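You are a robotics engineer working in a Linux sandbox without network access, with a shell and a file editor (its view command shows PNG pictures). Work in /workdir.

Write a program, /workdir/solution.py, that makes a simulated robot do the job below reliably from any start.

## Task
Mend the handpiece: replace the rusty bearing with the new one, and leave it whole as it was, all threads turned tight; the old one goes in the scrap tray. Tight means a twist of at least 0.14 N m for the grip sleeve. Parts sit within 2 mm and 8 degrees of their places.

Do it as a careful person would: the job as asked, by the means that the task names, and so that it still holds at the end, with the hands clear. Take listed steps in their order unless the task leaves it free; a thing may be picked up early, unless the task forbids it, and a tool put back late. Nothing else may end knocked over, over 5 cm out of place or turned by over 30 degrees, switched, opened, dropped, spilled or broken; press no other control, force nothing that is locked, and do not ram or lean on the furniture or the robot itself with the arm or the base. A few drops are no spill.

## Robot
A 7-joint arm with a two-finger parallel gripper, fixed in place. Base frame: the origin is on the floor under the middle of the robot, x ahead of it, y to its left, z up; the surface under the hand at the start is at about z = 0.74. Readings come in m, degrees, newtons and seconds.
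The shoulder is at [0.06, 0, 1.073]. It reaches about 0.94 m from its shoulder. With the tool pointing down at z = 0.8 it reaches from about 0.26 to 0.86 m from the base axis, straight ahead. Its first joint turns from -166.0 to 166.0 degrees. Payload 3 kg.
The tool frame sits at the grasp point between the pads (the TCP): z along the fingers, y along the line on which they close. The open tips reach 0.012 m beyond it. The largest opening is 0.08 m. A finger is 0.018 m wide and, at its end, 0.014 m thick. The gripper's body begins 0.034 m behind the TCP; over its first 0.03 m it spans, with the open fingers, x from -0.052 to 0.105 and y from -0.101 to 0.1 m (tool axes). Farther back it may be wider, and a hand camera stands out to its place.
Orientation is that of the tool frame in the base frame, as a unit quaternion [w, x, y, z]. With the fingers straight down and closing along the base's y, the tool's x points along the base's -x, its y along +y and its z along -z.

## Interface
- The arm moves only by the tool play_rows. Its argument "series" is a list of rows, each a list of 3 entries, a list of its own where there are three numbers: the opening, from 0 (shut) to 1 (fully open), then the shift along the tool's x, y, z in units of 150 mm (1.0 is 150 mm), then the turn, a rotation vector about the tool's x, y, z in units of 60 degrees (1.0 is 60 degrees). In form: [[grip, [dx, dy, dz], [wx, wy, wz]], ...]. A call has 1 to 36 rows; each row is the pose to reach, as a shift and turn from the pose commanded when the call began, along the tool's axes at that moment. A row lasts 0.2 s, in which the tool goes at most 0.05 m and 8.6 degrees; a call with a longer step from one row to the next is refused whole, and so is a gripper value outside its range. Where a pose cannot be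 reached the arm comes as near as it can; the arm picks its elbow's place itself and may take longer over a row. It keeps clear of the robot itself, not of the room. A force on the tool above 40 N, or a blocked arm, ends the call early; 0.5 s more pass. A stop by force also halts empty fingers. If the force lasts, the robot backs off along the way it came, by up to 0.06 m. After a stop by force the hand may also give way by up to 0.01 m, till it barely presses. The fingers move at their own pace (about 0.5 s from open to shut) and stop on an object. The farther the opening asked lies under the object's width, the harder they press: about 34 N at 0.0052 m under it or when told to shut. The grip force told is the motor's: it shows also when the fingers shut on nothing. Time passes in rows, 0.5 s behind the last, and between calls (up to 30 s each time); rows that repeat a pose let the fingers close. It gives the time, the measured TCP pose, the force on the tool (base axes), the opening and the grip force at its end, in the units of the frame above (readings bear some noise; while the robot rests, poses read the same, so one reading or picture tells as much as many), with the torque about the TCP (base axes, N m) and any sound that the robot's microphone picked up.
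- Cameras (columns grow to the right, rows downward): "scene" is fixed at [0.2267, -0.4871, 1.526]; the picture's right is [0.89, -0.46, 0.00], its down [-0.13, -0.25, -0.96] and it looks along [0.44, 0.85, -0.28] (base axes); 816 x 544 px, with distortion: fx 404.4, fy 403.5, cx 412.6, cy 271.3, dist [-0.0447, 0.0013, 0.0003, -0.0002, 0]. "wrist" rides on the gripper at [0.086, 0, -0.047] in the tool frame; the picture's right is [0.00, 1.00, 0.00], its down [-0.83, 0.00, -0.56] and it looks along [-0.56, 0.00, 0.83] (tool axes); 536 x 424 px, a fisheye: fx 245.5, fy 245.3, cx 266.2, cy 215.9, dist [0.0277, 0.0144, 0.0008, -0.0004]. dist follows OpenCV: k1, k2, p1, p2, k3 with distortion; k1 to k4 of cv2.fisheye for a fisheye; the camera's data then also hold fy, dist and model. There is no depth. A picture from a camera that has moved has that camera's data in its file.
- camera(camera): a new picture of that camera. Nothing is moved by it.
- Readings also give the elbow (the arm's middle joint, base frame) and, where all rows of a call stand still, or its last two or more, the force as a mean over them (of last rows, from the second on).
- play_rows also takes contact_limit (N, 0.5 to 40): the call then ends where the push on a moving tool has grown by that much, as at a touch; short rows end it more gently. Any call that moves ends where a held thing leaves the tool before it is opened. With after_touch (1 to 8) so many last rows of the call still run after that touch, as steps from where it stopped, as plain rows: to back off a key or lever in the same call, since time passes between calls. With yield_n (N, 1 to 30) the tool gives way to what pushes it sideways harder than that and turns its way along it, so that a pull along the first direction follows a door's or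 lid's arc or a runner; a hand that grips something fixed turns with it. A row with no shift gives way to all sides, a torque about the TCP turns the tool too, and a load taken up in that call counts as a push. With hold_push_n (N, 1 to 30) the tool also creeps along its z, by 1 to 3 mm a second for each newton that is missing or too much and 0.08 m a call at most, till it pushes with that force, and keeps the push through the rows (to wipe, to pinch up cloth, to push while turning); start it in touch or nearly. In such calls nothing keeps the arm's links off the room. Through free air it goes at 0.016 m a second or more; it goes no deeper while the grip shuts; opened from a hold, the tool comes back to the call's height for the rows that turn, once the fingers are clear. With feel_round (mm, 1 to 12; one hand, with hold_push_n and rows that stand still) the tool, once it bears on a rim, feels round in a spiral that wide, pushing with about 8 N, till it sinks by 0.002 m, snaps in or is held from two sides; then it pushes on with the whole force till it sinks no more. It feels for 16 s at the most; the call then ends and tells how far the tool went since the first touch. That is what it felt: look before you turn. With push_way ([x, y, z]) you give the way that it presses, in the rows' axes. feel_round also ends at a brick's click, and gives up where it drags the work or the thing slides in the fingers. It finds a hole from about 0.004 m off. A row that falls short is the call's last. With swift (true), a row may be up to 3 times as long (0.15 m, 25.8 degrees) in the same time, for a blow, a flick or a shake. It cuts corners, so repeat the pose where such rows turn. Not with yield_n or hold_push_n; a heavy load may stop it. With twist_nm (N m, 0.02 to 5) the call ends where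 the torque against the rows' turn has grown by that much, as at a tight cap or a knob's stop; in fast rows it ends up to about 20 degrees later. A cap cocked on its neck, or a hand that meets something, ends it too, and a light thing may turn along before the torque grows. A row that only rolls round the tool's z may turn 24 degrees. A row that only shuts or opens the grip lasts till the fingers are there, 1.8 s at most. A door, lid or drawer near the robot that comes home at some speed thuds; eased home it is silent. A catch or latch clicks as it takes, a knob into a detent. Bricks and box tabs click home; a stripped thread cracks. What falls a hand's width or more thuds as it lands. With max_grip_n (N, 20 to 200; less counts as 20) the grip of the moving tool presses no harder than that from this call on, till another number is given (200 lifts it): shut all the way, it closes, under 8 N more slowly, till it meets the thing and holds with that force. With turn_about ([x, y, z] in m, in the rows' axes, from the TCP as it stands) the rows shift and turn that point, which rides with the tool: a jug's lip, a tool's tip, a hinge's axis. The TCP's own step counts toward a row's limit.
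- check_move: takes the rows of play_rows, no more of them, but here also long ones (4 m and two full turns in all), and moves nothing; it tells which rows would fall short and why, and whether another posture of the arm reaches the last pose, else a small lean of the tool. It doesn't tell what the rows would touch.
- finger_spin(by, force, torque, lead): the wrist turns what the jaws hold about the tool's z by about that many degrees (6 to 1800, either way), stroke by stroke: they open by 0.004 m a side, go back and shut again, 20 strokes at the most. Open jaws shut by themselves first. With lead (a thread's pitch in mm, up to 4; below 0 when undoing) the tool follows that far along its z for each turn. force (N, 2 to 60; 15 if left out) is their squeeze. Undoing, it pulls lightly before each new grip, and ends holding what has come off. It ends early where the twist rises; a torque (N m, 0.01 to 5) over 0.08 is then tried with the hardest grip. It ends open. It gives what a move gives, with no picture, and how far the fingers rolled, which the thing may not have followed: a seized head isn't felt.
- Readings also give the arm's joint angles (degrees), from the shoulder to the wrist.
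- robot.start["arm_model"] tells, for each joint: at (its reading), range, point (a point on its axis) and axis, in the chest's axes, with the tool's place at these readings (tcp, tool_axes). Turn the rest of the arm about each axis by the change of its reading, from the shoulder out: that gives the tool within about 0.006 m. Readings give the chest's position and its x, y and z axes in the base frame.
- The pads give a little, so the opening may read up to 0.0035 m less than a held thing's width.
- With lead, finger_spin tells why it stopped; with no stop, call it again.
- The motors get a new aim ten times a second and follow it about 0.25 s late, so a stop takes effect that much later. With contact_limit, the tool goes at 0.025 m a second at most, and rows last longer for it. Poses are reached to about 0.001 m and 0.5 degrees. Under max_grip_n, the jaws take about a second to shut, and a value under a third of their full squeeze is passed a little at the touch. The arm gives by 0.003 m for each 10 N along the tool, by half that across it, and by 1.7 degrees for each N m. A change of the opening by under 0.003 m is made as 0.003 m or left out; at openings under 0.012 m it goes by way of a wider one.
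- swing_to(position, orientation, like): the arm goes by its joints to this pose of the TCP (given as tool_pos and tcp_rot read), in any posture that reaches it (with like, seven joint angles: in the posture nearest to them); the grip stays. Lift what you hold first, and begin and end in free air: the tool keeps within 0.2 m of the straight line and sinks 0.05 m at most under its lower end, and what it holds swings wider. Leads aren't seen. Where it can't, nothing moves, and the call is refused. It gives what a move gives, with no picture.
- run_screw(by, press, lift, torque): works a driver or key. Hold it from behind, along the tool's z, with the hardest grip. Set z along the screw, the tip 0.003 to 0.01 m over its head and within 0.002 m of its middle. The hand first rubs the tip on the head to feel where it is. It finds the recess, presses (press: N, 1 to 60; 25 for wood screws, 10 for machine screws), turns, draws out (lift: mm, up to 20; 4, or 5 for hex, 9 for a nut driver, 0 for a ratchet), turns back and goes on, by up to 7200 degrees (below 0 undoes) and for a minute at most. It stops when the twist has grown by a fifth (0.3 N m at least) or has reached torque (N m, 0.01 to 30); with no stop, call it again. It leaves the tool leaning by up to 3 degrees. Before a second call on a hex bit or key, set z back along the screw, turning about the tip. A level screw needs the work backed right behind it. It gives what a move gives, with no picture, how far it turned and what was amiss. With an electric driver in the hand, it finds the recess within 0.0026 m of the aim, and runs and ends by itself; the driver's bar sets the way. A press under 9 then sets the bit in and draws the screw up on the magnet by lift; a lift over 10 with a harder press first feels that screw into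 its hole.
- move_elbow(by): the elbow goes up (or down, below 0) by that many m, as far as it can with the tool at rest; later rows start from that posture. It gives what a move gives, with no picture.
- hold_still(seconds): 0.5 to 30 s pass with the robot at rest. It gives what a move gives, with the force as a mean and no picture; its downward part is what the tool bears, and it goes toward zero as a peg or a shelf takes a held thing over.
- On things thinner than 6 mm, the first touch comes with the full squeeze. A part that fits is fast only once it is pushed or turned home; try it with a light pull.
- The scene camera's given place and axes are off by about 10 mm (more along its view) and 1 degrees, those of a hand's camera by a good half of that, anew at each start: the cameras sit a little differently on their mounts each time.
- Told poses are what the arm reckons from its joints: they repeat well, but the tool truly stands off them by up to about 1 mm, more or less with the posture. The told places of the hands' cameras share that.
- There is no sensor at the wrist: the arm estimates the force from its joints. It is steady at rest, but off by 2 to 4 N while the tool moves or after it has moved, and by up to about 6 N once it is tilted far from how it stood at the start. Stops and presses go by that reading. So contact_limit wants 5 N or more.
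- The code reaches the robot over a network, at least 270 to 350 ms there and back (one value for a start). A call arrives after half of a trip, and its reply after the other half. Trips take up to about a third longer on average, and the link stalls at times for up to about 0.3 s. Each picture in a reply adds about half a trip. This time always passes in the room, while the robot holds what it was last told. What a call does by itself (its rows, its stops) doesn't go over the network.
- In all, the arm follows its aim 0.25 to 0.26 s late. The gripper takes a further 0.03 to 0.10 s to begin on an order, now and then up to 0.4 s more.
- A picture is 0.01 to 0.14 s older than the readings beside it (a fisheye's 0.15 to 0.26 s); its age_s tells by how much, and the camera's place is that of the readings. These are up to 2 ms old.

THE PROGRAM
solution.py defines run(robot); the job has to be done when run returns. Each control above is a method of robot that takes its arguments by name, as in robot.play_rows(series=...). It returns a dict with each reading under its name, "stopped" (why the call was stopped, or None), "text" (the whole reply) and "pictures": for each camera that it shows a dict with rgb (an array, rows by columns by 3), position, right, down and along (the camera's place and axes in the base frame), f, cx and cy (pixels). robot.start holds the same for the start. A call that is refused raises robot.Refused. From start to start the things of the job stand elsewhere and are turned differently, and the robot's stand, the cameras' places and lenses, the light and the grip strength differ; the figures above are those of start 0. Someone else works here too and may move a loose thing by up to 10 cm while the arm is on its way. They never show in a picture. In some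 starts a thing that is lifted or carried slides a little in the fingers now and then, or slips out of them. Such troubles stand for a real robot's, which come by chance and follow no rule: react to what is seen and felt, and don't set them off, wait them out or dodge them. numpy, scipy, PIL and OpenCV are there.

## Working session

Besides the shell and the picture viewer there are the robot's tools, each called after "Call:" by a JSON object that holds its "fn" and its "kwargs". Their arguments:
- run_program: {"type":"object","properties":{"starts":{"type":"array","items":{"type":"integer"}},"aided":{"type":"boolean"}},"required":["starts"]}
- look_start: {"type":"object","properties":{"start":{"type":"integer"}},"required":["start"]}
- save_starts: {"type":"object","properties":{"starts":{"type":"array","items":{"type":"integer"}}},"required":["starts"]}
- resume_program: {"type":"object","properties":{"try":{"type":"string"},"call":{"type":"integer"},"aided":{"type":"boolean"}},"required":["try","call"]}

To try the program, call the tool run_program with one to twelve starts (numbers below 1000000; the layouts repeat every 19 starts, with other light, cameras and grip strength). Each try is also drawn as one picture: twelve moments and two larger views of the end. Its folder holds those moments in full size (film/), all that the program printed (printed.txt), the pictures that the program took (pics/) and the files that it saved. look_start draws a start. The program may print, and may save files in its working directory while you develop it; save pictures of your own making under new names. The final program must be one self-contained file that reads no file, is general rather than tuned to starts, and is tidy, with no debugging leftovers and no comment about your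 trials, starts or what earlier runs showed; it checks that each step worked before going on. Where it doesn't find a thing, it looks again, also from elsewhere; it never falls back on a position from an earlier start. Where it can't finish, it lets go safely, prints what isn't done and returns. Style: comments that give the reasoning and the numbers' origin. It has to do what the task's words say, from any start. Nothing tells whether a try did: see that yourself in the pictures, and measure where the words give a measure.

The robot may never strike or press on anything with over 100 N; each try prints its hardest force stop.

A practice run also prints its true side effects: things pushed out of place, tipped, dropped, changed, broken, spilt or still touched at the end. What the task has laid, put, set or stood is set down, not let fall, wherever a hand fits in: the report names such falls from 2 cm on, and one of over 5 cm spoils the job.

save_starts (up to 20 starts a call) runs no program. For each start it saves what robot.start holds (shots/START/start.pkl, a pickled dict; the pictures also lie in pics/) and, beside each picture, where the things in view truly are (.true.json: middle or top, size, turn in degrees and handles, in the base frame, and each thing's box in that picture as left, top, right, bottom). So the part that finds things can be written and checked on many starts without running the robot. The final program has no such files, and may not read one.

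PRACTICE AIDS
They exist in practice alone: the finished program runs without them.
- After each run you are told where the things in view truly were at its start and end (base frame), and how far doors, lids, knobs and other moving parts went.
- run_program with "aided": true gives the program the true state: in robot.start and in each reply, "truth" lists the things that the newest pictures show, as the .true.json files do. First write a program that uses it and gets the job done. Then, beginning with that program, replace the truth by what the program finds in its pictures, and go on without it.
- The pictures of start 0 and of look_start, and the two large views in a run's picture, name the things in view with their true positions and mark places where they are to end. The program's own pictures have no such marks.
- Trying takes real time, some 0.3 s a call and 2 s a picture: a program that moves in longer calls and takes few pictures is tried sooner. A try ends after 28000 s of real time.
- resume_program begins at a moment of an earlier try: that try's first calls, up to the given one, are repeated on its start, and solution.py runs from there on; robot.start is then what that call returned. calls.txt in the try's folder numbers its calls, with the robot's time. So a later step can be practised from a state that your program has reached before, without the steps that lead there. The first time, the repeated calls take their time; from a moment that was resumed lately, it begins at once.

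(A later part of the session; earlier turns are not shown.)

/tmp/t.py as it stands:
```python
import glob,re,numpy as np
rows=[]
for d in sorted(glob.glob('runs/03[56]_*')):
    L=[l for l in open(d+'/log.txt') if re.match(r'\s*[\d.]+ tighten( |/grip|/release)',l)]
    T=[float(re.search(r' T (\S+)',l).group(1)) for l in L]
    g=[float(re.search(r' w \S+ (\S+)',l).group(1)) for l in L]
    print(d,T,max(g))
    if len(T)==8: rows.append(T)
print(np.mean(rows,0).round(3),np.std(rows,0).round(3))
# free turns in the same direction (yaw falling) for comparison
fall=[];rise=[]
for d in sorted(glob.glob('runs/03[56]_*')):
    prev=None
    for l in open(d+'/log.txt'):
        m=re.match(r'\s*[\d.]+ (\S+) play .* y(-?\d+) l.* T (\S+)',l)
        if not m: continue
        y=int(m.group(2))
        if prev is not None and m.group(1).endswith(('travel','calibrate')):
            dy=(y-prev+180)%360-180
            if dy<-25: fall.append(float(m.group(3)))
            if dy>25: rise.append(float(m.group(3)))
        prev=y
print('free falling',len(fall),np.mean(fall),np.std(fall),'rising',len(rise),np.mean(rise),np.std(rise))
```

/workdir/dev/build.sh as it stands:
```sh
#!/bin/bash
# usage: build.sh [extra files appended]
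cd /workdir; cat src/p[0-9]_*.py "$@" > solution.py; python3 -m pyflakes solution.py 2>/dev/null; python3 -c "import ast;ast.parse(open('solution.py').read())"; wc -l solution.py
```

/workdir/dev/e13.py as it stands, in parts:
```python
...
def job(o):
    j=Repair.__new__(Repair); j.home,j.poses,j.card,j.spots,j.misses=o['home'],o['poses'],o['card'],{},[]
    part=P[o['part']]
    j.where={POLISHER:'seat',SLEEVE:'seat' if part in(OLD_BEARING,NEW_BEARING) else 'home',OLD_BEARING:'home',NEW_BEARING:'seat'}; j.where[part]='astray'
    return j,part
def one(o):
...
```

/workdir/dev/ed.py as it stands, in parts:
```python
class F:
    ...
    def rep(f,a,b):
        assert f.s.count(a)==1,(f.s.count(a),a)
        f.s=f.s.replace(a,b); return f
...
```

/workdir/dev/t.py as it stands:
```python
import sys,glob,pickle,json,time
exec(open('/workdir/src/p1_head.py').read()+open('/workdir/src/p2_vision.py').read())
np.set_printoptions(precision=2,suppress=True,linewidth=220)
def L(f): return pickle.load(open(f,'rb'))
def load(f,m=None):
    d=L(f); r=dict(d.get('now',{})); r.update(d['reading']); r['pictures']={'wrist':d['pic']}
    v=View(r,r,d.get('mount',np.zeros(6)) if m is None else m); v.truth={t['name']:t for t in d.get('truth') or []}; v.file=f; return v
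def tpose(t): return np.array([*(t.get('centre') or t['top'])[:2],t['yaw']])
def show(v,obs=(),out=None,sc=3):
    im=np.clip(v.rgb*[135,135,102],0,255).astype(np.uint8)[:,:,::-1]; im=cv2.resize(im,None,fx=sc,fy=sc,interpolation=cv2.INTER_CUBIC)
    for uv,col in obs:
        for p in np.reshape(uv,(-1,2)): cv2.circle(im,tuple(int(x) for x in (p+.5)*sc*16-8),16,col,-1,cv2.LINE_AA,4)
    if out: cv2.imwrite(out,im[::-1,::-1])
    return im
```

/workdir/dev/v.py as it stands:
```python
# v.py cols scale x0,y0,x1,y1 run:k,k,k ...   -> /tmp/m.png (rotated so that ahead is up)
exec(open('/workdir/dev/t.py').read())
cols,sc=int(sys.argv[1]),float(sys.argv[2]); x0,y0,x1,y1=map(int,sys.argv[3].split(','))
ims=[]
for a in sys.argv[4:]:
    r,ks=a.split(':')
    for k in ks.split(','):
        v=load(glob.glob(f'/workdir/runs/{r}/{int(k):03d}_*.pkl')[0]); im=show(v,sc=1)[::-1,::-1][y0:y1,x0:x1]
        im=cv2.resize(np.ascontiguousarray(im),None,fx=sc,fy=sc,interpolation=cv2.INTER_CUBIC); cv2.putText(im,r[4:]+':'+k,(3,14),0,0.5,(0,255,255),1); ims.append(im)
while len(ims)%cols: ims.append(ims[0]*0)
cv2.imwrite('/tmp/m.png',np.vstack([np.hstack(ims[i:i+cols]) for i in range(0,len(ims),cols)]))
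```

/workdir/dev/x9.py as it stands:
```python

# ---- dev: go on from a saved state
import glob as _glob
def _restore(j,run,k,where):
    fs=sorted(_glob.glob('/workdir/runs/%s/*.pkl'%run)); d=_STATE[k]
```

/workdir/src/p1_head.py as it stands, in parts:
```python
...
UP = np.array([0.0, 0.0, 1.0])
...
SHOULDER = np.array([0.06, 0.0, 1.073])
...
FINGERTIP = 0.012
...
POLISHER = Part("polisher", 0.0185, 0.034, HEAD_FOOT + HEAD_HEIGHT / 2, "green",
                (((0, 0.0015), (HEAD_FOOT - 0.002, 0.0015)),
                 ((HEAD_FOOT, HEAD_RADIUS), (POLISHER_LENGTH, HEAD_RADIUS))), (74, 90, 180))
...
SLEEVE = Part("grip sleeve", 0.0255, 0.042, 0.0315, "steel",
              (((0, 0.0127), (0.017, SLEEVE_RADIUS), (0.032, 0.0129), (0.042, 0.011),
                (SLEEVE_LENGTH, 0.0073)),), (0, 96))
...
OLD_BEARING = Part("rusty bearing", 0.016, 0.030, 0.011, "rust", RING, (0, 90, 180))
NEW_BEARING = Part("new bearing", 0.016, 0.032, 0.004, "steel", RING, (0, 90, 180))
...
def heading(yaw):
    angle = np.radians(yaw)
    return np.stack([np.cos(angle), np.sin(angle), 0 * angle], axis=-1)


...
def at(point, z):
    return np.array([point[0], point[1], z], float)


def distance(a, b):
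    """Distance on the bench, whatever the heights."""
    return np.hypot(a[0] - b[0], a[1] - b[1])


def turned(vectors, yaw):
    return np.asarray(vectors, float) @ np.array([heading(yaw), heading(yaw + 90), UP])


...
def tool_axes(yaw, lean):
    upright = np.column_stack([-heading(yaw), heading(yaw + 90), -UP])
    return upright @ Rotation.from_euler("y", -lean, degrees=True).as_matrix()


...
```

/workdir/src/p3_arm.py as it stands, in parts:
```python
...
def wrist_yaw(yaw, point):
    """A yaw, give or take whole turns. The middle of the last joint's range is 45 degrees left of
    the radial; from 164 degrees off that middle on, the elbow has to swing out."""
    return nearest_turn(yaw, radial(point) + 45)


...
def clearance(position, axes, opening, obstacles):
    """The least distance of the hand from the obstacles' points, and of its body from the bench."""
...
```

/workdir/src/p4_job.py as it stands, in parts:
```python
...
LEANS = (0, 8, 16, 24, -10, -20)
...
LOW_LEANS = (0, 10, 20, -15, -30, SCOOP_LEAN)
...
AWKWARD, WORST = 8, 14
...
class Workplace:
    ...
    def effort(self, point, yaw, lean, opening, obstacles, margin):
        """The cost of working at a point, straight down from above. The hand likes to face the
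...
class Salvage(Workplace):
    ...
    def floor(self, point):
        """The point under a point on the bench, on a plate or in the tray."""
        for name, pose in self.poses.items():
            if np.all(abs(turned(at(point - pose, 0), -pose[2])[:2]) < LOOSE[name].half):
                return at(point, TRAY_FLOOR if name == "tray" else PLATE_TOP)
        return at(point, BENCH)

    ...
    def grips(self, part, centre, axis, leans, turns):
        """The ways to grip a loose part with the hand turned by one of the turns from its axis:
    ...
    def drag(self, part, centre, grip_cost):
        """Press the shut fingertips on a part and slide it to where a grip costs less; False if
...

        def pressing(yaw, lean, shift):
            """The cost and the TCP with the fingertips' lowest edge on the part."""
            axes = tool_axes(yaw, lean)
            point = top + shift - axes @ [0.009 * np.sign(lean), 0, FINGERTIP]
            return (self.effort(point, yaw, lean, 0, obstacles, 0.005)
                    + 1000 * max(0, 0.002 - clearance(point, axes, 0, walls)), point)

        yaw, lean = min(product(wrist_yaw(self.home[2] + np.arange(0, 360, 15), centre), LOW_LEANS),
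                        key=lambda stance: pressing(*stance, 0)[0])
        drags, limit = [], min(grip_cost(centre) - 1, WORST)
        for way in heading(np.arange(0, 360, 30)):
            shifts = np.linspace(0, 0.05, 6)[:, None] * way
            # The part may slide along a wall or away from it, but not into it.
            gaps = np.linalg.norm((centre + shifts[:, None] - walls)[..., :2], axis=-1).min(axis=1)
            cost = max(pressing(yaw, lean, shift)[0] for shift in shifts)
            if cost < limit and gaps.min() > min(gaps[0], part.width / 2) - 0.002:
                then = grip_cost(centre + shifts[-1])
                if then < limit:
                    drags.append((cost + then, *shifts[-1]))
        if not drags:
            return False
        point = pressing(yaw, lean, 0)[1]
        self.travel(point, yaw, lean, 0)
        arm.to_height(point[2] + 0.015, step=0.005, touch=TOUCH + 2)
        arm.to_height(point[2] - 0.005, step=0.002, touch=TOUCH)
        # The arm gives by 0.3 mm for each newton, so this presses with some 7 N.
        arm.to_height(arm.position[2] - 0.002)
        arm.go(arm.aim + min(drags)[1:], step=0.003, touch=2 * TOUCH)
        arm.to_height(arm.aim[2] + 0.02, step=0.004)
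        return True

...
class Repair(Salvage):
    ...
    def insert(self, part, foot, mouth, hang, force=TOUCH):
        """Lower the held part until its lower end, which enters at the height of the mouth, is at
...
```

```bash
cd /workdir; cat dev/e13.py; ls runs | tail -30; tail -40 runs/040*/log.txt | cut -c1-220
```

```text
exec(open('/workdir/dev/t.py').read()+open('/workdir/src/p3_arm.py').read()+open('/workdir/src/p4_job.py').read())
from multiprocessing import Pool
land=pickle.load(open('/workdir/dev/land.pkl','rb'))
P={p.name:p for p in(POLISHER,SLEEVE,OLD_BEARING,NEW_BEARING)}
def job(o):
    j=Repair.__new__(Repair); j.home,j.poses,j.card,j.spots,j.misses=o['home'],o['poses'],o['card'],{},[]
    part=P[o['part']]
    j.where={POLISHER:'seat',SLEEVE:'seat' if part in(OLD_BEARING,NEW_BEARING) else 'home',OLD_BEARING:'home',NEW_BEARING:'seat'}; j.where[part]='astray'
    return j,part
def one(o):
    if o['axis'] is None: return f"{o['part']:14s} none {o['t']['centre']}"
    j,part=job(o); centre,axis=o['waist'],o['axis']
    tilt = min(part.tilts, key=lambda rest: abs(rest - np.degrees(np.arccos(axis[2]))))
    any_turn = range(0, 360, 90 if part is POLISHER else 15)
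    up=part is OLD_BEARING or tilt == 0 or (part is NEW_BEARING and tilt == 180)
    g=min(j.grips(part,centre,axis,LEANS if up else (0, 10, 20, -15, -30, SCOOP_LEAN),any_turn),default=None)
    loc=turned(centre-at(j.home,0),-j.home[2])
    s=f"{o['part']:14s} {'1' if o['first'] else ' '} t{tilt:3d} loc {loc[0]:6.3f} {loc[1]:6.3f} z{centre[2]:.3f} az {(bearing_of(axis)-j.home[2]+90)%180-90:4.0f} r {distance(centre,SHOULDER):.2f} "
    return s+('NO GRIP' if g is None else f'cost {g[0]:.1f} turn {(g[1]-bearing_of(axis)+90)%180-90:.0f} lean {g[2]} w {g[3]:.3f} {g[4]:.3f}')+' '+o['f'][14:26]
if __name__=='__main__':
    with Pool() as p:
        for s in sorted(p.map(one,land,1)): print(s)
035_start309
035_start310
035_start311
036_start225
036_start246
036_start264
036_start272
036_start312
036_start313
036_start314
036_start315
036_start316
036_start317
036_start318
036_start328
037_start303
038_start314
039_start0
039_start1
039_start10
039_start13
039_start15
039_start2
039_start3
039_start4
039_start5
039_start6
039_start7
039_start9
040_start4
   pic 025_find-_insp2-inspect 
 479.1 _insp2/inspect/travel play [0.323, 0.7025, 0.9399] y-195 l0 F [-1.6, -1.1, -0.6] T -0.03 w 0.0799 0.0 J3 34   
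 480.8 find/_insp2/inspect play [0.3222, 0.7022, 0.88] y-195 l0 F [0.3, -0.7, -1.3] T -0.17 w 0.0799 0.0 J3 33   
   pic 026_find-_insp2-inspect 
     > fit_part ['grip sleeve'] (0.35, array([0.3438, 0.7603, 0.7531]), 'tilt', 96, 'az', 44)
     > fit_part ['grip sleeve'] (0.35, array([0.3438, 0.7604, 0.7531]), 'tilt', 96, 'az', 44)
     > fit_part ['grip sleeve'] (0.35, array([0.3437, 0.7603, 0.7531]), 'tilt', 96, 'az', 44)
 492.6 let_go play [0.3222, 0.7022, 0.8801] y-195 l0 F [0.1, -0.6, -1.4] T -0.15 w 0.0799 0.1 J3 33   
 495.9 find/revisit/travel play [0.3233, 0.7023, 1.0386] y-195 l0 F [-2.0, 0.0, -1.0] T -0.06 w 0.0799 0.1 J3 35   
 500.2 find/revisit/travel play [0.3658, 0.664, 1.0394] y40 l0 F [-0.5, 0.2, -2.1] T 0.0 w 0.0799 0.1 J3 16   
   pic 027_rescue-find-revisit 
 503.5 find/revisit/travel play [0.3927, 0.6837, 0.969] y-259 l0 F [0.8, 1.7, 0.0] T -0.01 w 0.0799 0.0 J3 24   
   pic 028_rescue-find-revisit 
 508.3 find/revisit/travel play [0.3929, 0.6839, 0.9698] y-9 l0 F [0.4, -0.5, -1.9] T -0.29 w 0.0799 0.1 J3 8   
   pic 029_rescue-find-revisit 
 511.3 find/revisit/travel play [0.4495, 0.5848, 0.96] y36 l0 F [-0.1, -0.8, -2.7] T -0.18 w 0.0799 0.0 J3 15   
   pic 030_rescue-find-revisit 
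 514.6 find/revisit/travel play [0.3001, 0.7316, 0.9598] y61 l0 F [0.1, -0.3, -0.4] T 0.0 w 0.0799 0.1 J3 20   
   pic 031_rescue-find-revisit 
 517.7 find/revisit/travel play [0.3926, 0.6839, 0.9446] y46 l0 F [-1.0, -1.3, -1.2] T -0.18 w 0.0799 0.2 J3 17   
   pic 032_rescue-find-revisit 
     > fit_part ['grip sleeve'] (0.35, array([0.3443, 0.7607, 0.7531]), 'tilt', 96, 'az', 45)
     > fit_part ['grip sleeve'] (0.35, array([0.3444, 0.7606, 0.7531]), 'tilt', 96, 'az', 45)
     > fit_part ['grip sleeve'] (0.3, array([0.3015, 0.7693, 0.7808]), 'tilt', 33, 'az', -92)
 527.4 _insp2/inspect/travel play [0.3222, 0.7027, 0.9402] y-15 l0 F [-0.7, 0.8, -1.9] T -0.17 w 0.0799 0.0 J3 8   
 529.1 find/_insp2/inspect play [0.3225, 0.7032, 0.8801] y-15 l0 F [-0.8, -1.3, 0.5] T -0.08 w 0.0799 0.0 J3 7   
   pic 033_find-_insp2-inspect 
 531.4 _insp2/inspect/travel play [0.3226, 0.7025, 0.9392] y-15 l0 F [-0.5, -0.3, 0.0] T -0.22 w 0.0799 0.1 J3 7   
 535.0 _insp2/inspect/travel play [0.3228, 0.703, 0.9397] y75 l0 F [-0.8, -1.1, -1.7] T -0.05 w 0.0799 0.1 J3 22   
   pic 034_find-_insp2-inspect 
 539.0 _insp2/inspect/travel play [0.3228, 0.7032, 0.9406] y-195 l0 F [-0.4, -0.1, -2.0] T -0.27 w 0.0799 0.0 J3 36   
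 540.8 find/_insp2/inspect play [0.3231, 0.7026, 0.8801] y-195 l0 F [-0.7, -1.8, -1.7] T -0.05 w 0.0799 0.0 J3 36   
   pic 035_find-_insp2-inspect 
     > fit_part ['grip sleeve'] (0.34, array([0.3434, 0.7605, 0.7531]), 'tilt', 96, 'az', 44)
     > fit_part ['grip sleeve'] (0.34, array([0.3433, 0.7604, 0.7531]), 'tilt', 96, 'az', 44)
     > fit_part ['grip sleeve'] (0.34, array([0.3434, 0.7604, 0.7531]), 'tilt', 96, 'az', 44)
     > fit_part ['grip sleeve'] (0.29, array([0.3944, 0.7045, 0.7644]), 'tilt', 96, 'az', 131)
 554.9 let_go play [0.3227, 0.7027, 0.8802] y-195 l0 F [-0.8, -1.8, -1.8] T -0.04 w 0.0799 0.0 J3 36   
   pic 036_ 
mount [-5.3 -4.3  5.  -8.6  2.9 11.7] home [ 0.39354514  0.67839142 45.02090529] {'board': array([2.80801756e-01, 7.92772611e-01, 3.15088652e+02]), 'holder': array([  0.50384492,   0.53441179, 320.21696222]), 'tray': arr
```

```bash
cd /workdir; cat > dev/e15.py <<'EOF'
exec(open('/workdir/dev/e13.py').read().split("def one(o)")[0])
d=pickle.load(open(sorted(glob.glob('/workdir/runs/040_start4/*.pkl'))[-2],'rb'))
o=dict(home=d['home'],poses=d['poses'],card=d['card'],part='grip sleeve')
j,part=job(o); j.where[SLEEVE]='astray'
centre=np.array([0.3434,0.7604,0.7531]); axis=np.sin(np.radians(96))*heading(44)+np.cos(np.radians(96))*UP
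obstacles, walls = j.obstacles(part, centre), j.walls()
top = 2 * centre - j.floor(centre)
def pressing(yaw, lean, shift):
    axes = tool_axes(yaw, lean)
    point = top + shift - axes @ [0.009 * np.sign(lean), 0, FINGERTIP]
    return (j.effort(point, yaw, lean, 0, obstacles, 0.005)+ 1000 * max(0, 0.002 - clearance(point, axes, 0, walls)), point)
S=sorted((pressing(y,l,0)[0],y,l) for y,l in product(wrist_yaw(j.home[2] + np.arange(0, 360, 15), centre), LOW_LEANS))
print(np.round(S[:10],1))
best=lambda p:min(j.grips(part,p,axis,LOW_LEANS,range(0,360,15)),default=[np.inf])[0]
for az in range(0,360,15):
    shifts = np.linspace(0, 0.05, 6)[:, None] * heading(az)
    gaps = np.linalg.norm((centre + shifts[:, None] - walls)[..., :2], axis=-1).min(axis=1)
    c=[round(max(pressing(y,l,s)[0] for s in shifts),1) for _,y,l in S[:5]]
    print(az,np.round(gaps*1e3,1),c,round(best(centre+shifts[-1]),1))
EOF
python3 dev/e15.py; ls runs/040_start4 | tail -5; python3 dev/v.py 2 1 0,0,536,424 040_start4:33,34,35,30
```

```text
[[  1.7  90.   10. ]
 [  6.6 180.  -30. ]
 [  7.  -60.  -15. ]
 [  7.8 285.  -15. ]
 [  8.5  75.   10. ]
 [  9.6 195.  -40. ]
 [  9.7 270.  -15. ]
 [ 11.  -45.  -15. ]
 [ 11.4 180.  -40. ]
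 [ 11.7   0.   20. ]]
0 [12.2 19.7 28.7 30.  30.2 29.7] [np.float64(35.5), np.float64(34.7), np.float64(33.5), np.float64(23.6), np.float64(31.0)] inf
15 [12.2 18.2 26.6 35.8 40.2 42.6] [np.float64(47.8), np.float64(40.8), np.float64(38.6), np.float64(28.7), np.float64(39.0)] inf
30 [12.2 16.3 24.  32.7 41.5 50.8] [np.float64(51.8), np.float64(45.5), np.float64(43.5), np.float64(36.8), np.float64(43.3)] inf
45 [12.2 14.2 21.  28.4 37.  46.2] [np.float64(52.6), np.float64(47.9), np.float64(49.4), np.float64(42.9), np.float64(44.5)] inf
60 [12.2 11.9 16.7 23.8 32.5 41.7] [np.float64(51.8), np.float64(53.7), np.float64(52.6), np.float64(46.0), np.float64(48.0)] inf
75 [12.2  9.3 12.3 19.3 27.9 36.6] [np.float64(50.0), np.float64(55.4), np.float64(52.7), np.float64(46.0), np.float64(48.4)] inf
90 [12.2  6.7  7.7 14.6 21.6 28.7] [np.float64(47.1), np.float64(53.2), np.float64(49.6), np.float64(42.8), np.float64(45.7)] inf
105 [12.2  4.2  3.5  8.5 13.4 18.3] [np.float64(41.3), np.float64(47.2), np.float64(43.6), np.float64(36.6), np.float64(39.9)] inf
120 [12.2  2.5  1.7  1.5  3.8  6.3] [np.float64(32.8), np.float64(42.9), np.float64(36.6), np.float64(27.8), np.float64(31.5)] inf
135 [12.2  2.4  6.7  6.9  6.7  6.8] [np.float64(22.1), np.float64(34.5), np.float64(26.8), np.float64(18.6), np.float64(20.9)] 8.5
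150 [12.2  3.   7.2 14.5 17.1 19.6] [np.float64(14.4), np.float64(23.3), np.float64(17.5), np.float64(13.9), np.float64(13.6)] 9.5
165 [12.2  3.5  5.4 13.8 22.5 24.3] [np.float64(8.5), np.float64(11.8), np.float64(13.6), np.float64(13.4), np.float64(8.5)] 7.1
180 [12.2  5.3  2.5  9.2 16.2 14. ] [np.float64(8.5), np.float64(11.4), np.float64(13.9), np.float64(13.6), np.float64(11.6)] 6.2
195 [12.2  7.2  2.7  3.   7.9  6.1] [np.float64(8.4), np.float64(9.9), np.float64(13.2), np.float64(12.3), np.float64(14.0)] 5.8
210 [12.2  9.7  7.   4.6  1.9  3.1] [np.float64(11.8), np.float64(7.9), np.float64(8.2), np.float64(13.2), np.float64(16.1)] 6.4
225 [12.2 12.3 12.2 12.2 12.2 13. ] [np.float64(17.1), np.float64(7.6), np.float64(11.0), np.float64(19.1), np.float64(19.3)] 3.3
240 [12.2 14.8 17.3 20.  22.5 25.2] [np.float64(22.8), np.float64(6.6), np.float64(16.7), np.float64(24.1), np.float64(22.3)] 3.3
255 [12.2 17.2 22.2 27.2 25.5 20.5] [np.float64(25.7), np.float64(8.0), np.float64(21.7), np.float64(28.6), np.float64(28.3)] 3.9
270 [12.2 19.3 26.4 24.2 17.2 10.1] [np.float64(26.7), np.float64(9.0), np.float64(25.8), np.float64(30.7), np.float64(31.5)] 6.7
285 [12.2 20.8 28.1 19.5 10.9  2.3] [np.float64(25.7), np.float64(8.1), np.float64(27.8), np.float64(31.8), np.float64(30.9)] inf
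300 [12.2 21.9 26.1 16.5  7.   3.1] [np.float64(23.5), np.float64(13.8), np.float64(28.3), np.float64(30.9), np.float64(27.0)] inf
315 [12.2 22.2 25.4 15.4  5.5  4.6] [np.float64(19.6), np.float64(17.1), np.float64(27.7), np.float64(29.1), np.float64(21.7)] inf
330 [12.2 21.9 26.2 17.   9.7  7.2] [np.float64(14.7), np.float64(21.1), np.float64(25.5), np.float64(24.7), np.float64(15.4)] inf
345 [12.2 21.  28.9 22.6 19.8 16.7] [np.float64(24.4), np.float64(23.7), np.float64(26.3), np.float64(19.9), np.float64(18.1)] inf
film.png
log.txt
pics
printed.txt
solution.py
```

View /tmp/m.png

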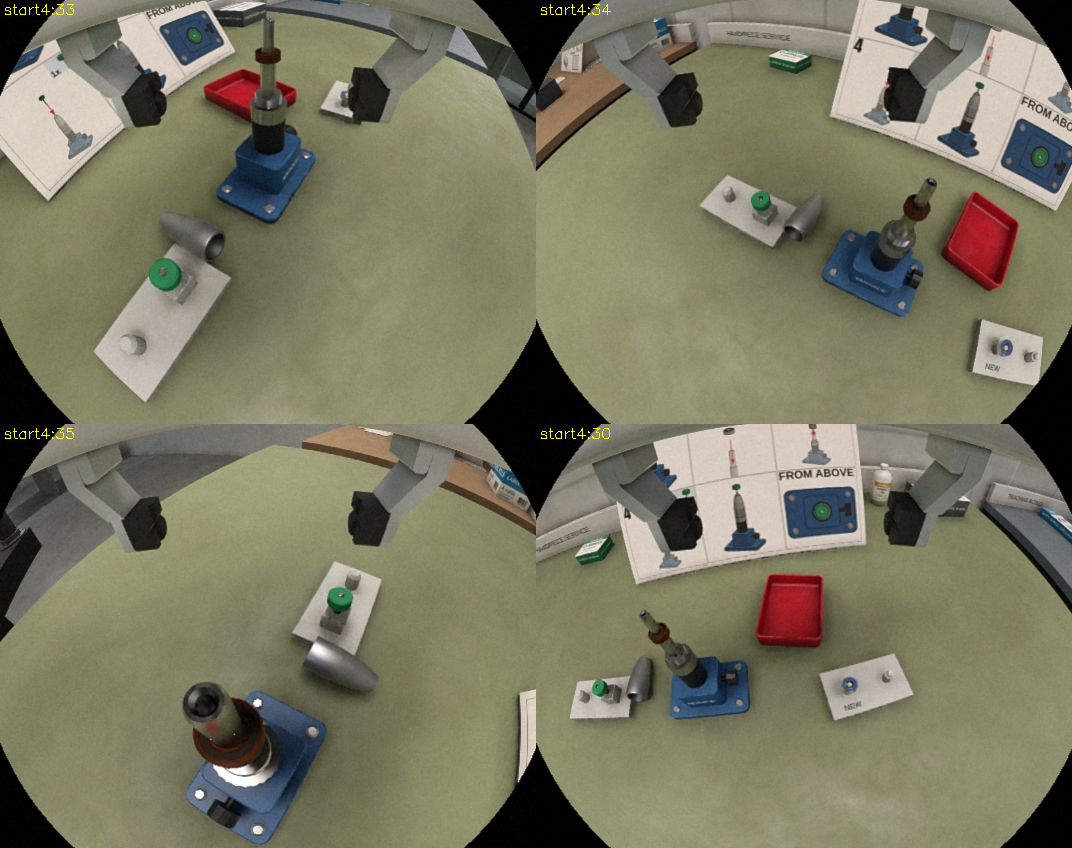

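```bash
cd /workdir; cat dev/ed.py; python3 - <<'EOF'
import sys; sys.path.insert(0,'dev')
from ed import *
with F('p4_job.py') as f:
    f.rep('''        yaw, lean = min(product(wrist_yaw(self.home[2] + np.arange(0, 360, 15), centre), LOW_LEANS),
                        key=lambda stance: pressing(*stance, 0)[0])
''','''        stances = sorted(product(wrist_yaw(self.home[2] + np.arange(0, 360, 15), centre), LOW_LEANS),
                         key=lambda stance: pressing(*stance, 0)[0])[:8]
''')
    f.rep('''            cost = max(pressing(yaw, lean, shift)[0] for shift in shifts)
''','''            cost, stance = min((max(pressing(*stance, shift)[0] for shift in shifts), stance)
                               for stance in stances)
''')
    f.rep('''drags.append((cost + then, *shifts[-1]))''','''drags.append((cost + then, *stance, *shifts[-1]))''')
    f.rep('''        point = pressing(yaw, lean, 0)[1]
''','''        _, yaw, lean, *shift = min(drags)
        point = pressing(yaw, lean, 0)[1]
''')
    f.rep('''arm.aim + min(drags)[1:]''','''arm.aim + shift''')
EOF
dev/build.sh dev/debug.py dev/x9.py; grep -n camera runs/039_start4/calls.txt | head -20 | cut -c1-100
```

```text
class F:
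    def __init__(f,name): f.p='/workdir/src/'+name; f.s=open(f.p).read()
    def rep(f,a,b):
        assert f.s.count(a)==1,(f.s.count(a),a)
        f.s=f.s.replace(a,b); return f
    def between(f,a,b,new):
        assert f.s.count(a)==1,(f.s.count(a),a)
        i=f.s.index(a); j=f.s.index(b,i) if b else len(f.s); f.s=f.s[:i]+new+f.s[j:]; return f
    def __enter__(f): return f
    def __exit__(f,t,*a):
        if t is None: open(f.p,'w').write(f.s)
1642 solution.py
2:2 5.4 s camera
4:4 9.0 s camera
6:6 13.6 s camera
8:8 16.5 s camera
10:10 19.7 s camera
12:12 22.1 s camera
14:14 31.1 s camera
20:20 39.9 s camera
22:22 43.1 s camera
24:24 45.7 s camera
27:27 49.9 s camera
29:29 54.6 s camera
31:31 57.2 s camera
37:37 67.5 s camera
40:40 73.3 s camera
58:58 196.4 s camera
62:62 202.9 s camera
64:64 205.9 s camera
66:66 208.5 s camera
69:69 212.9 s camera
```

Call:
{"fn": "resume_program", "kwargs": {"try": "039_start4", "call": 111, "aided": true}}

```text
start 4: the program ran to its end; ended at 591 s after 104 calls; force stops 0; side effects: none; picture: runs/041_start4/film.png
truly, at the start (base frame, m): new bearing middle [0.485, 0.548, 0.765], turned -40.0 degrees; grip sleeve middle [0.395, 0.677, 0.853], turned -45.0 degrees; rubber polisher middle [0.395, 0.677, 0.892], turned -45.0 degrees; scrap tray top [0.543, 0.665, 0.744], turned 32.0 degrees
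truly, at the end (base frame, m): new bearing middle [0.485, 0.548, 0.765], turned -40.0 degrees; grip sleeve middle [0.273, 0.532, 0.753], turned 93.0 degrees; rubber polisher middle [0.301, 0.771, 0.768], turned 5.0 degrees; rusty bearing middle [0.395, 0.677, 0.861], turned -45.0 degrees; scrap tray top [0.543, 0.665, 0.744], turned 32.0 degrees; bearing holder middle [0.504, 0.532, 0.753], turned -40.0 degrees; parts board middle [0.281, 0.791, 0.754], turned -45.0 degrees; scrap tray middle [0.543, 0.665, 0.751], turned 32.0 degrees
  truth [([0.345, 0.759, 0.753], 96)]
it had to be dragged clear
  truth [([0.321, 0.73, 0.753], 96)]
the grip sleeve slipped out of the fingers
  truth [([0.277, 0.711, 0.753], 96)]
now aside
```

```bash
cd /workdir; grep -n -B3 -A60 "drag" runs/041_start4/log.txt | grep -v "pic\|fit_part\|revisit" | cut -c1-200 | head -70
```

```text
32: 378.1 seize/drag/travel play [0.3229, 0.7026, 0.9404] y-195 l0 F [-0.9, 0.5, 0.0] T -0.21 w 0.0799 0.1 J3 32   
33: 380.2 seize/drag/travel play [0.345, 0.761, 0.9411] y-180 l30 F [0.6, -1.0, -2.5] T -0.1 w 0.0 32.0 J3 19   
34: 387.2 rescue/seize/drag play [0.3454, 0.7604, 0.7962] y-180 l30 F [0.6, 1.7, -2.6] T 0.02 w 0.0 31.7 J3 15 8  
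35: 390.2 rescue/seize/drag play [0.3456, 0.7608, 0.7839] y-180 l30 F [0.5, 2.0, -0.9] T -0.16 w 0.0 32.0 J3 15 6 row 11: touch; the commanded pose now lies on the row's line 
36: 391.5 rescue/seize/drag play [0.3458, 0.761, 0.7838] y-180 l30 F [0.8, 1.4, 1.2] T -0.15 w 0.0 31.9 J3 15   
37: 396.1 rescue/seize/drag play [0.3197, 0.7179, 0.7841] y-180 l30 F [1.5, 2.4, 2.4] T -0.07 w 0.0 31.6 J3 14 12  
38: 398.4 rescue/seize/drag play [0.3204, 0.7169, 0.8012] y-180 l30 F [-0.5, 0.1, -0.8] T -0.31 w 0.0 32.1 J3 15   
39- 399.9 let_go play [0.3204, 0.717, 0.8013] y-180 l30 F [-0.5, 0.3, -0.6] T -0.31 w 0.03 0.1 J3 15   
58- 436.7 _insp2/inspect/travel play [0.3119, 0.7066, 0.94] y-15 l0 F [-0.9, 0.9, 0.6] T -0.07 w 0.0797 0.0 J3 2   
59- 438.9 find/_insp2/inspect play [0.3117, 0.7067, 0.8296] y-15 l0 F [0.0, 1.2, -1.4] T 0.07 w 0.0797 0.1 J3 2   
61- 441.5 _insp2/inspect/travel play [0.3113, 0.7064, 0.9398] y-15 l0 F [-2.0, 1.0, -2.2] T -0.21 w 0.0797 0.0 J3 2   
62- 445.0 _insp2/inspect/travel play [0.3118, 0.7069, 0.9402] y75 l0 F [-2.6, -0.4, -0.9] T 0.03 w 0.0797 0.1 J3 18   
64- 449.2 _insp2/inspect/travel play [0.3113, 0.7064, 0.9401] y-195 l0 F [-0.9, -0.8, -2.4] T -0.07 w 0.0797 0.0 J3 32   
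65- 450.9 find/_insp2/inspect play [0.3116, 0.7066, 0.8796] y-195 l0 F [-0.4, -0.5, -2.0] T -0.01 w 0.0797 0.1 J3 30   
71- 460.3 rescue/seize/travel play [0.3117, 0.7068, 0.9399] y-195 l0 F [0.1, -1.4, -0.5] T -0.08 w 0.0797 0.0 J3 32   
72- 464.9 rescue/seize/travel play [0.3176, 0.7236, 0.94] y25 l0 F [-0.7, -1.5, -1.3] T -0.01 w 0.0686 0.0 J3 9   
73- 467.8 rescue/seize/travel play [0.3207, 0.7318, 0.9406] y-44 l0 F [-0.2, -0.3, -1.1] T 0.0 w 0.0686 0.1 J3 -2   
74- 476.0 take/rescue/seize play [0.3206, 0.7312, 0.7982] y-44 l0 F [0.5, 0.7, -2.4] T 0.11 w 0.0686 0.0 J3 -2 8  
75- 479.1 take/rescue/seize play [0.3205, 0.7316, 0.7586] y-44 l0 F [-0.9, -0.5, -0.7] T 0.05 w 0.0686 0.0 J3 -2 8  
76- 480.5 seize/grip/try_grip play [0.3207, 0.7317, 0.7601] y-44 l0 F [0.4, -0.4, 2.0] T -0.02 w 0.057 40.7 J3 -2   
77-     > stance grip sleeve [0.2735 0.5384 0.77  ] [ 10.43  -4.98 -55.  ]
78- 482.4 take/rescue/lay_aside play [0.3207, 0.7311, 0.7885] y-44 l0 F [-0.6, -0.5, 0.7] T -0.44 w 0.0567 39.8 J3 -2   
79- 485.1 rescue/lay_aside/travel play [0.3202, 0.731, 0.9396] y-44 l0 F [-1.7, 0.6, -2.4] T -0.2 w 0.0567 40.2 J3 -2   
80- 489.7 rescue/lay_aside/travel play [0.299, 0.642, 0.9395] y-262 l0 F [0.3, 0.3, 0.2] T -0.09 w 0.0567 40.0 J3 22   
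81- 491.6 rescue/lay_aside/travel play [0.293, 0.6211, 0.9402] y-227 l0 F [-0.3, 0.6, -1.4] T -0.08 w 0.0 31.2 J3 28  row 5: the held thing left the tool; the commanded pose is n ['heard: thud']
82- 492.9 let_go play [0.293, 0.621, 0.9403] y-227 l0 F [-0.2, 0.3, -1.2] T -0.05 w 0.03 0.1 J3 28   
```

View /workdir/runs/041_start4/film.png

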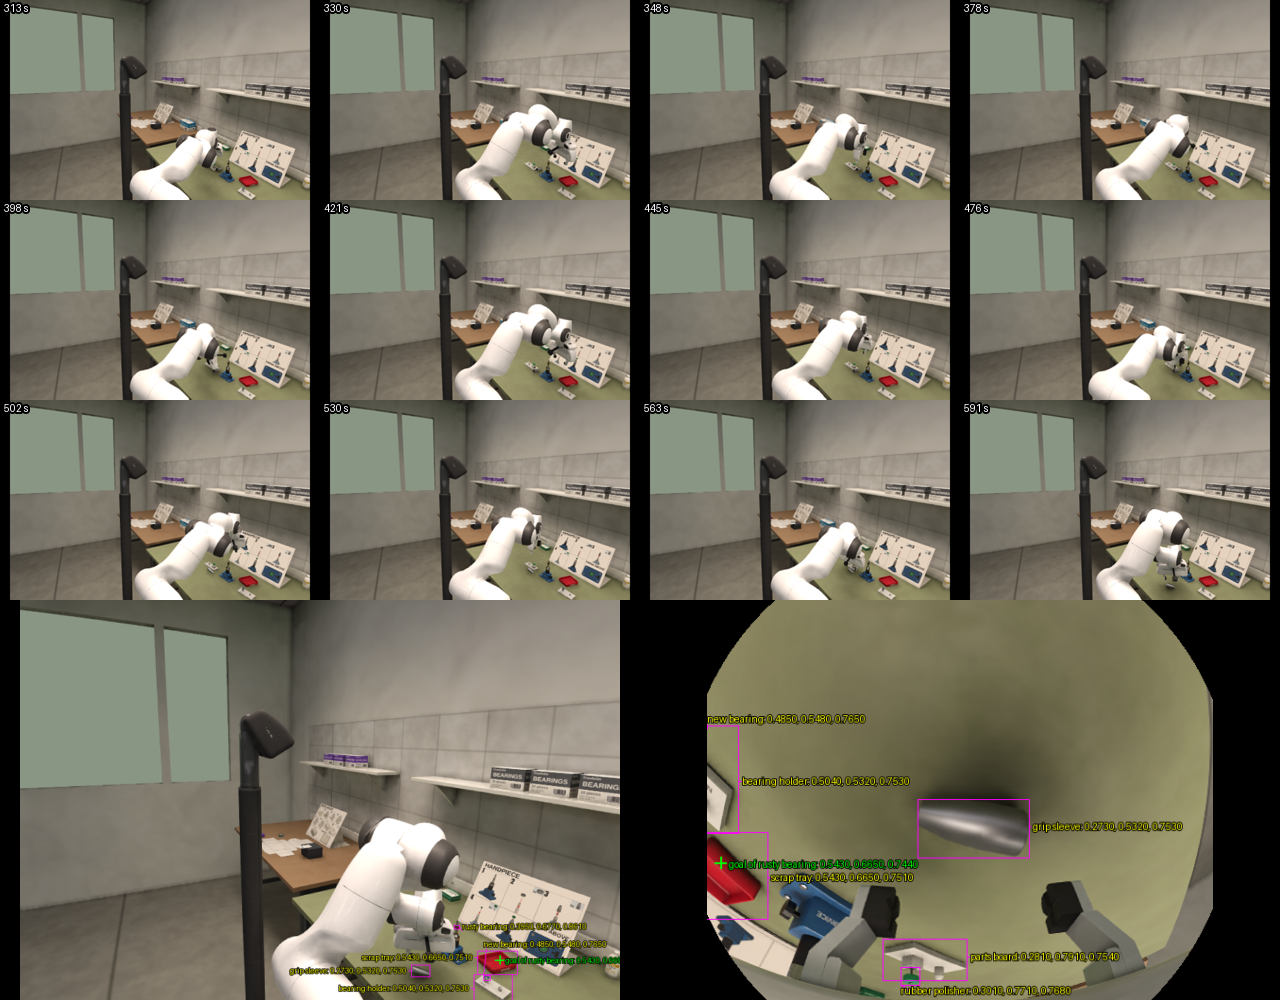

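```bash
cd /workdir; cat > dev/e16.py <<'EOF'
exec(open('/workdir/dev/e13.py').read().split("def one(o)")[0])
import time
class Done(Exception): pass
def one(o):
    if o['axis'] is None: return
    j,part=job(o); centre,axis=o['waist'],o['axis']; j.arm=None
    tilt = min(part.tilts, key=lambda rest: abs(rest - np.degrees(np.arccos(axis[2]))))
    any_turn = range(0, 360, 90 if part is POLISHER else 15)
    up=part is OLD_BEARING or tilt == 0 or (part is NEW_BEARING and tilt == 180)
    best=lambda p:min(j.grips(part,p,axis,LEANS if up else LOW_LEANS,any_turn),default=[np.inf])[0]
    g=best(centre)
    if g<=AWKWARD: return
    def tr(point,yaw,lean,o): raise Done(f'yaw {yaw-j.home[2]:.0f} lean {lean}')
    j.travel=tr; t=time.time()
    try: j.drag(part,centre,best); r='no drag'
    except Done as e: r=str(e)
    loc=turned(centre-at(j.home,0),-j.home[2])
    return f"{o['part']:14s} t{tilt} loc {loc[0]:6.3f} {loc[1]:6.3f} z {centre[2]:.3f} r {distance(centre,SHOULDER):.2f} grip {g:.1f} {r} {time.time()-t:.0f}s {o['f'][14:32]}"
if __name__=='__main__':
    with Pool() as p:
        for s in p.imap(one,land,1):
            if s: print(s,flush=True)
EOF
time python3 dev/e16.py; nproc
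```

```text
new bearing    t90 loc  0.138  0.105 z 0.748 r 0.69 grip 10.1 yaw 0 lean 20 25s 020_start7/012_loo
new bearing    t180 loc  0.062  0.072 z 0.743 r 0.82 grip inf no drag 5s 027_start2/012_rev
new bearing    t180 loc -0.038  0.013 z 0.744 r 0.51 grip inf yaw -15 lean 20 14s 028_start7/032_tak
rusty bearing  t180 loc  0.056 -0.101 z 0.747 r 0.68 grip 10.5 yaw -30 lean 10 11s 031_start0/041_tak
rusty bearing  t0 loc  0.051 -0.054 z 0.743 r 0.80 grip inf yaw -105 lean -30 7s 032_start2/026_tak
grip sleeve    t96 loc  0.124 -0.019 z 0.753 r 0.87 grip inf no drag 11s 032_start2/109_tak
polisher       t74 loc -0.018  0.092 z 0.750 r 0.78 grip 11.8 yaw -45 lean 0 3s 032_start4/011_tak
polisher       t180 loc  0.006  0.168 z 0.753 r 0.83 grip 8.9 no drag 2s 033_start4/023_res
grip sleeve    t96 loc  0.076  0.075 z 0.753 r 0.74 grip 12.2 yaw 0 lean 0 33s 033_start5/062_res
grip sleeve    t96 loc  0.004  0.105 z 0.753 r 0.76 grip 10.0 yaw -75 lean 0 33s 034_start10/063_re
rusty bearing  t0 loc  0.038 -0.071 z 0.743 r 0.71 grip 9.3 no drag 4s 034_start3/027_res
rusty bearing  t0 loc -0.047 -0.003 z 0.743 r 0.68 grip 10.7 no drag 2s 034_start6/027_res
grip sleeve    t96 loc  0.132  0.225 z 0.753 r 0.90 grip inf no drag 4s 034_start6/092_res
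grip sleeve    t96 loc  0.024  0.093 z 0.753 r 0.81 grip inf yaw 135 lean -30 7s 039_start4/035_res
2
real	3m14.531s
user	6m8.075s
sys	0m0.221s
```

```bash
cd /workdir; ls runs/028_start7/*.pkl | sed -n 30,36p; python3 dev/mk9.py 028_start7 31 NEW_BEARING seat,seat,seat,astray; dev/build.sh dev/debug.py dev/x9.py
```

```text
runs/028_start7/029_bring-whereabouts.pkl
runs/028_start7/030_bring-whereabouts-approach.pkl
runs/028_start7/031_bring-whereabouts-approach.pkl
runs/028_start7/032_take-rescue-revisit.pkl
runs/028_start7/033_take-rescue-revisit.pkl
runs/028_start7/034_take-rescue-revisit.pkl
runs/028_start7/035_take-rescue-revisit.pkl
/workdir/runs/028_start7/031_bring-whereabouts-approach.pkl 114 291.3 s camera

1642 solution.py
```

Call:
{"fn": "resume_program", "kwargs": {"try": "028_start7", "call": 114, "aided": true}}

```text
start 7: the program ran to its end; ended at 608 s after 105 calls; force stops 0; side effects: motor worn was dropped, not set down; picture: runs/042_start7/film.png
truly, at the start (base frame, m): new bearing middle [0.51, -0.037, 0.765], turned -62.0 degrees; grip sleeve middle [0.608, 0.0, 0.853], turned -90.0 degrees; rubber polisher middle [0.608, 0.0, 0.892], turned -90.0 degrees; scrap tray top [0.635, -0.171, 0.744], turned -87.0 degrees; bearing holder middle [0.521, -0.059, 0.753], turned -62.0 degrees; scrap tray middle [0.635, -0.171, 0.751], turned -87.0 degrees
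truly, at the end (base frame, m): new bearing middle [0.566, 0.012, 0.748], turned -76.0 degrees; grip sleeve middle [0.446, 0.09, 0.753], turned 89.0 degrees; rubber polisher middle [0.608, 0.132, 0.768], turned -130.0 degrees; rusty bearing middle [0.629, -0.138, 0.747], turned -90.0 degrees; scrap tray top [0.635, -0.171, 0.744], turned -87.0 degrees; bearing holder middle [0.521, -0.059, 0.753], turned -62.0 degrees; parts board middle [0.608, 0.16, 0.754], turned -90.0 degrees; scrap tray middle [0.635, -0.171, 0.751], turned -87.0 degrees; leaflet middle [0.857, -0.085, 0.873], turned -87.0 degrees
  truth [([0.566, 0.012, 0.748], 90)]
it had to be dragged clear
  truth [([0.566, 0.012, 0.748], 90)]
it had to be dragged clear
  truth [([0.566, 0.012, 0.748], 90)]
it had to be dragged clear
  truth [([0.566, 0.012, 0.748], 90)]
it had to be dragged clear
```

```bash
cd /workdir; grep -n "drag\|fit_part" runs/042_start7/log.txt | cut -c1-200 | head -50; ls runs/042_start7/*.pkl | head -12; python3 dev/v.py 2 1 0,0,536,424 042_start7:6,7,8,15
```

```text
14:     > fit_part ['new bearing'] (0.32, array([0.4213, 0.0913, 0.7598]), 'tilt', 90, 'az', 179)
15:     > fit_part ['new bearing'] (0.25, array([0.4684, 0.0934, 0.7485]), 'tilt', 90, 'az', 166)
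16:     > fit_part ['new bearing'] (0.41, array([0.5654, 0.0119, 0.7485]), 'tilt', 90, 'az', 14)
17:     > fit_part ['new bearing'] (0.17, array([ 0.5105, -0.0373,  0.7648]), 'tilt', 180, 'az', -30)
18:     > fit_part ['new bearing'] (0.49, array([0.6073, 0.1338, 0.7818]), 'tilt', 0, 'az', -100)
25:     > fit_part ['new bearing'] (0.42, array([0.5651, 0.0118, 0.7485]), 'tilt', 90, 'az', 13)
26:     > fit_part ['new bearing'] (0.42, array([0.5651, 0.0118, 0.7485]), 'tilt', 90, 'az', 13)
27: 349.9 seize/drag/travel play [0.5688, 0.0112, 0.9401] y-15 l20 F [-0.3, -0.3, 0.2] T 0.02 w 0.0 18.3 J3 94   
28: 357.1 rescue/seize/drag play [0.5694, 0.011, 0.7861] y-15 l20 F [0.0, -0.7, 1.6] T 0.08 w 0.0 18.5 J3 128 8  
29: 360.0 rescue/seize/drag play [0.5697, 0.0108, 0.7725] y-15 l20 F [-1.4, 1.6, 1.3] T -0.13 w 0.0 18.4 J3 129 6 row 10: touch; the commanded pose now lies on the row's line 
30: 361.3 rescue/seize/drag play [0.57, 0.0108, 0.7723] y-15 l20 F [-0.8, 1.4, 4.8] T -0.12 w 0.0 18.2 J3 129   
31: 365.7 rescue/seize/drag play [0.5259, 0.0355, 0.7706] y-15 l20 F [1.0, -0.1, 0.0] T -0.25 w 0.0 18.4 J3 130 12  
32: 367.9 rescue/seize/drag play [0.5256, 0.0357, 0.7901] y-15 l20 F [0.1, 0.1, -2.1] T -0.07 w 0.0 18.4 J3 127   
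47:     > fit_part ['new bearing'] (0.32, array([0.4215, 0.0913, 0.7599]), 'tilt', 90, 'az', 179)
48:     > fit_part ['new bearing'] (0.26, array([0.4646, 0.0977, 0.7485]), 'tilt', 90, 'az', -105)
49:     > fit_part ['new bearing'] (0.43, array([0.5655, 0.0117, 0.7485]), 'tilt', 90, 'az', 14)
50:     > fit_part ['new bearing'] (0.17, array([ 0.5104, -0.0379,  0.7651]), 'tilt', 180, 'az', -37)
51:     > fit_part ['new bearing'] (0.49, array([0.6096, 0.1317, 0.7826]), 'tilt', 1, 'az', 108)
58:     > fit_part ['new bearing'] (0.43, array([0.5652, 0.0118, 0.7485]), 'tilt', 90, 'az', 15)
59:     > fit_part ['new bearing'] (0.43, array([0.5652, 0.0118, 0.7485]), 'tilt', 90, 'az', 15)
60:     > fit_part ['new bearing'] (0.38, array([ 0.608 , -0.0316,  0.7591]), 'tilt', 3, 'az', 37)
61: 428.4 seize/drag/travel play [0.5699, 0.011, 0.9404] y-15 l20 F [-0.3, -1.1, 0.5] T -0.05 w 0.0 28.1 J3 96   
62: 435.6 rescue/seize/drag play [0.5691, 0.0104, 0.7858] y-15 l20 F [0.6, 1.5, -0.5] T -0.17 w 0.0 28.6 J3 138 8  
63: 438.5 rescue/seize/drag play [0.5694, 0.0104, 0.7724] y-15 l20 F [-0.5, 1.2, 0.1] T -0.19 w 0.0 28.7 J3 139 6 row 10: touch; the commanded pose now lies on the row's line 
64: 439.7 rescue/seize/drag play [0.5697, 0.0104, 0.7723] y-15 l20 F [-0.1, 1.0, 3.9] T -0.22 w 0.0 29.0 J3 139   
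65: 444.2 rescue/seize/drag play [0.5262, 0.0353, 0.7704] y-15 l20 F [0.4, 0.4, 0.8] T -0.17 w 0.0 28.8 J3 139 12  
66: 446.5 rescue/seize/drag play [0.5261, 0.0356, 0.7904] y-15 l20 F [-0.4, 1.0, -1.8] T -0.26 w 0.0 27.9 J3 138   
81:     > fit_part ['new bearing'] (0.32, array([0.4215, 0.0911, 0.7601]), 'tilt', 90, 'az', -2)
82:     > fit_part ['new bearing'] (0.25, array([0.466 , 0.0971, 0.7485]), 'tilt', 90, 'az', 67)
83:     > fit_part ['new bearing'] (0.42, array([0.5655, 0.0117, 0.7485]), 'tilt', 90, 'az', 18)
84:     > fit_part ['new bearing'] (0.18, array([ 0.5105, -0.0372,  0.764 ]), 'tilt', 180, 'az', -26)
85:     > fit_part ['new bearing'] (0.5, array([0.6077, 0.1338, 0.7819]), 'tilt', 1, 'az', 75)
92:     > fit_part ['new bearing'] (0.4, array([0.5653, 0.0119, 0.7485]), 'tilt', 90, 'az', 16)
93:     > fit_part ['new bearing'] (0.4, array([0.5653, 0.0119, 0.7485]), 'tilt', 90, 'az', 16)
94: 511.0 seize/drag/travel play [0.5695, 0.0109, 0.9405] y-15 l20 F [1.2, -0.9, -1.4] T -0.18 w 0.0 20.9 J3 96   
95: 518.2 rescue/seize/drag play [0.5697, 0.011, 0.7864] y-15 l20 F [0.9, -0.9, 0.4] T -0.12 w 0.0 21.2 J3 147 8  
96: 521.1 rescue/seize/drag play [0.5695, 0.0109, 0.7724] y-15 l20 F [0.4, 1.6, -1.4] T -0.08 w 0.0 21.4 J3 141 6 row 11: touch; the commanded pose now lies on the row's line 
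97: 522.4 rescue/seize/drag play [0.5697, 0.0108, 0.7723] y-15 l20 F [0.2, 1.8, 2.8] T -0.06 w 0.0 21.9 J3 141   
98: 526.8 rescue/seize/drag play [0.5265, 0.0363, 0.77] y-15 l20 F [1.9, -0.2, -0.2] T -0.21 w 0.0 21.2 J3 138 12  
99: 529.0 rescue/seize/drag play [0.5259, 0.0362, 0.7901] y-15 l20 F [0.5, 0.5, -1.8] T -0.27 w 0.0 22.0 J3 138   
114:     > fit_part ['new bearing'] (0.32, array([0.4214, 0.0914, 0.7593]), 'tilt', 90, 'az', 0)
115:     > fit_part ['new bearing'] (0.25, array([0.4652, 0.0977, 0.7485]), 'tilt', 90, 'az', -107)
116:     > fit_part ['new bearing'] (0.41, array([0.5653, 0.0117, 0.7485]), 'tilt', 90, 'az', 16)
117:     > fit_part ['new bearing'] (0.17, array([ 0.5105, -0.0372,  0.7637]), 'tilt', 180, 'az', 90)
118:     > fit_part ['new bearing'] (0.49, array([0.6094, 0.1328, 0.7819]), 'tilt', 0, 'az', -31)
125:     > fit_part ['new bearing'] (0.42, array([0.5652, 0.0117, 0.7485]), 'tilt', 90, 'az', 16)
126:     > fit_part ['new bearing'] (0.42, array([0.5653, 0.0116, 0.7485]), 'tilt', 90, 'az', -166)
127: 588.0 seize/drag/travel play [0.5696, 0.011, 0.9399] y-15 l20 F [0.7, -0.3, -1.0] T -0.01 w 0.0 18.5 J3 96   
128: 595.2 rescue/seize/drag play [0.5694, 0.01, 0.7865] y-15 l20 F [0.7, 0.1, -0.1] T -0.26 w 0.0 18.7 J3 146 8  
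129: 598.2 rescue/seize/drag play [0.5699, 0.0104, 0.7724] y-15 l20 F [0.5, 0.7, -0.3] T -0.12 w 0.0 18.7 J3 140 6 row 11: touch; the commanded pose now lies on the row's line 
runs/042_start7/000_rescue-find-revisit.pkl
runs/042_start7/001_rescue-find-revisit.pkl
runs/042_start7/002_rescue-find-revisit.pkl
runs/042_start7/003_rescue-find-revisit.pkl
runs/042_start7/004_rescue-find-revisit.pkl
runs/042_start7/005_rescue-find-revisit.pkl
runs/042_start7/006_find-_insp2-inspect.pkl
runs/042_start7/007_find-_insp2-inspect.pkl
runs/042_start7/008_find-_insp2-inspect.pkl
runs/042_start7/009_rescue-find-revisit.pkl
runs/042_start7/010_rescue-find-revisit.pkl
runs/042_start7/011_rescue-find-revisit.pkl
```

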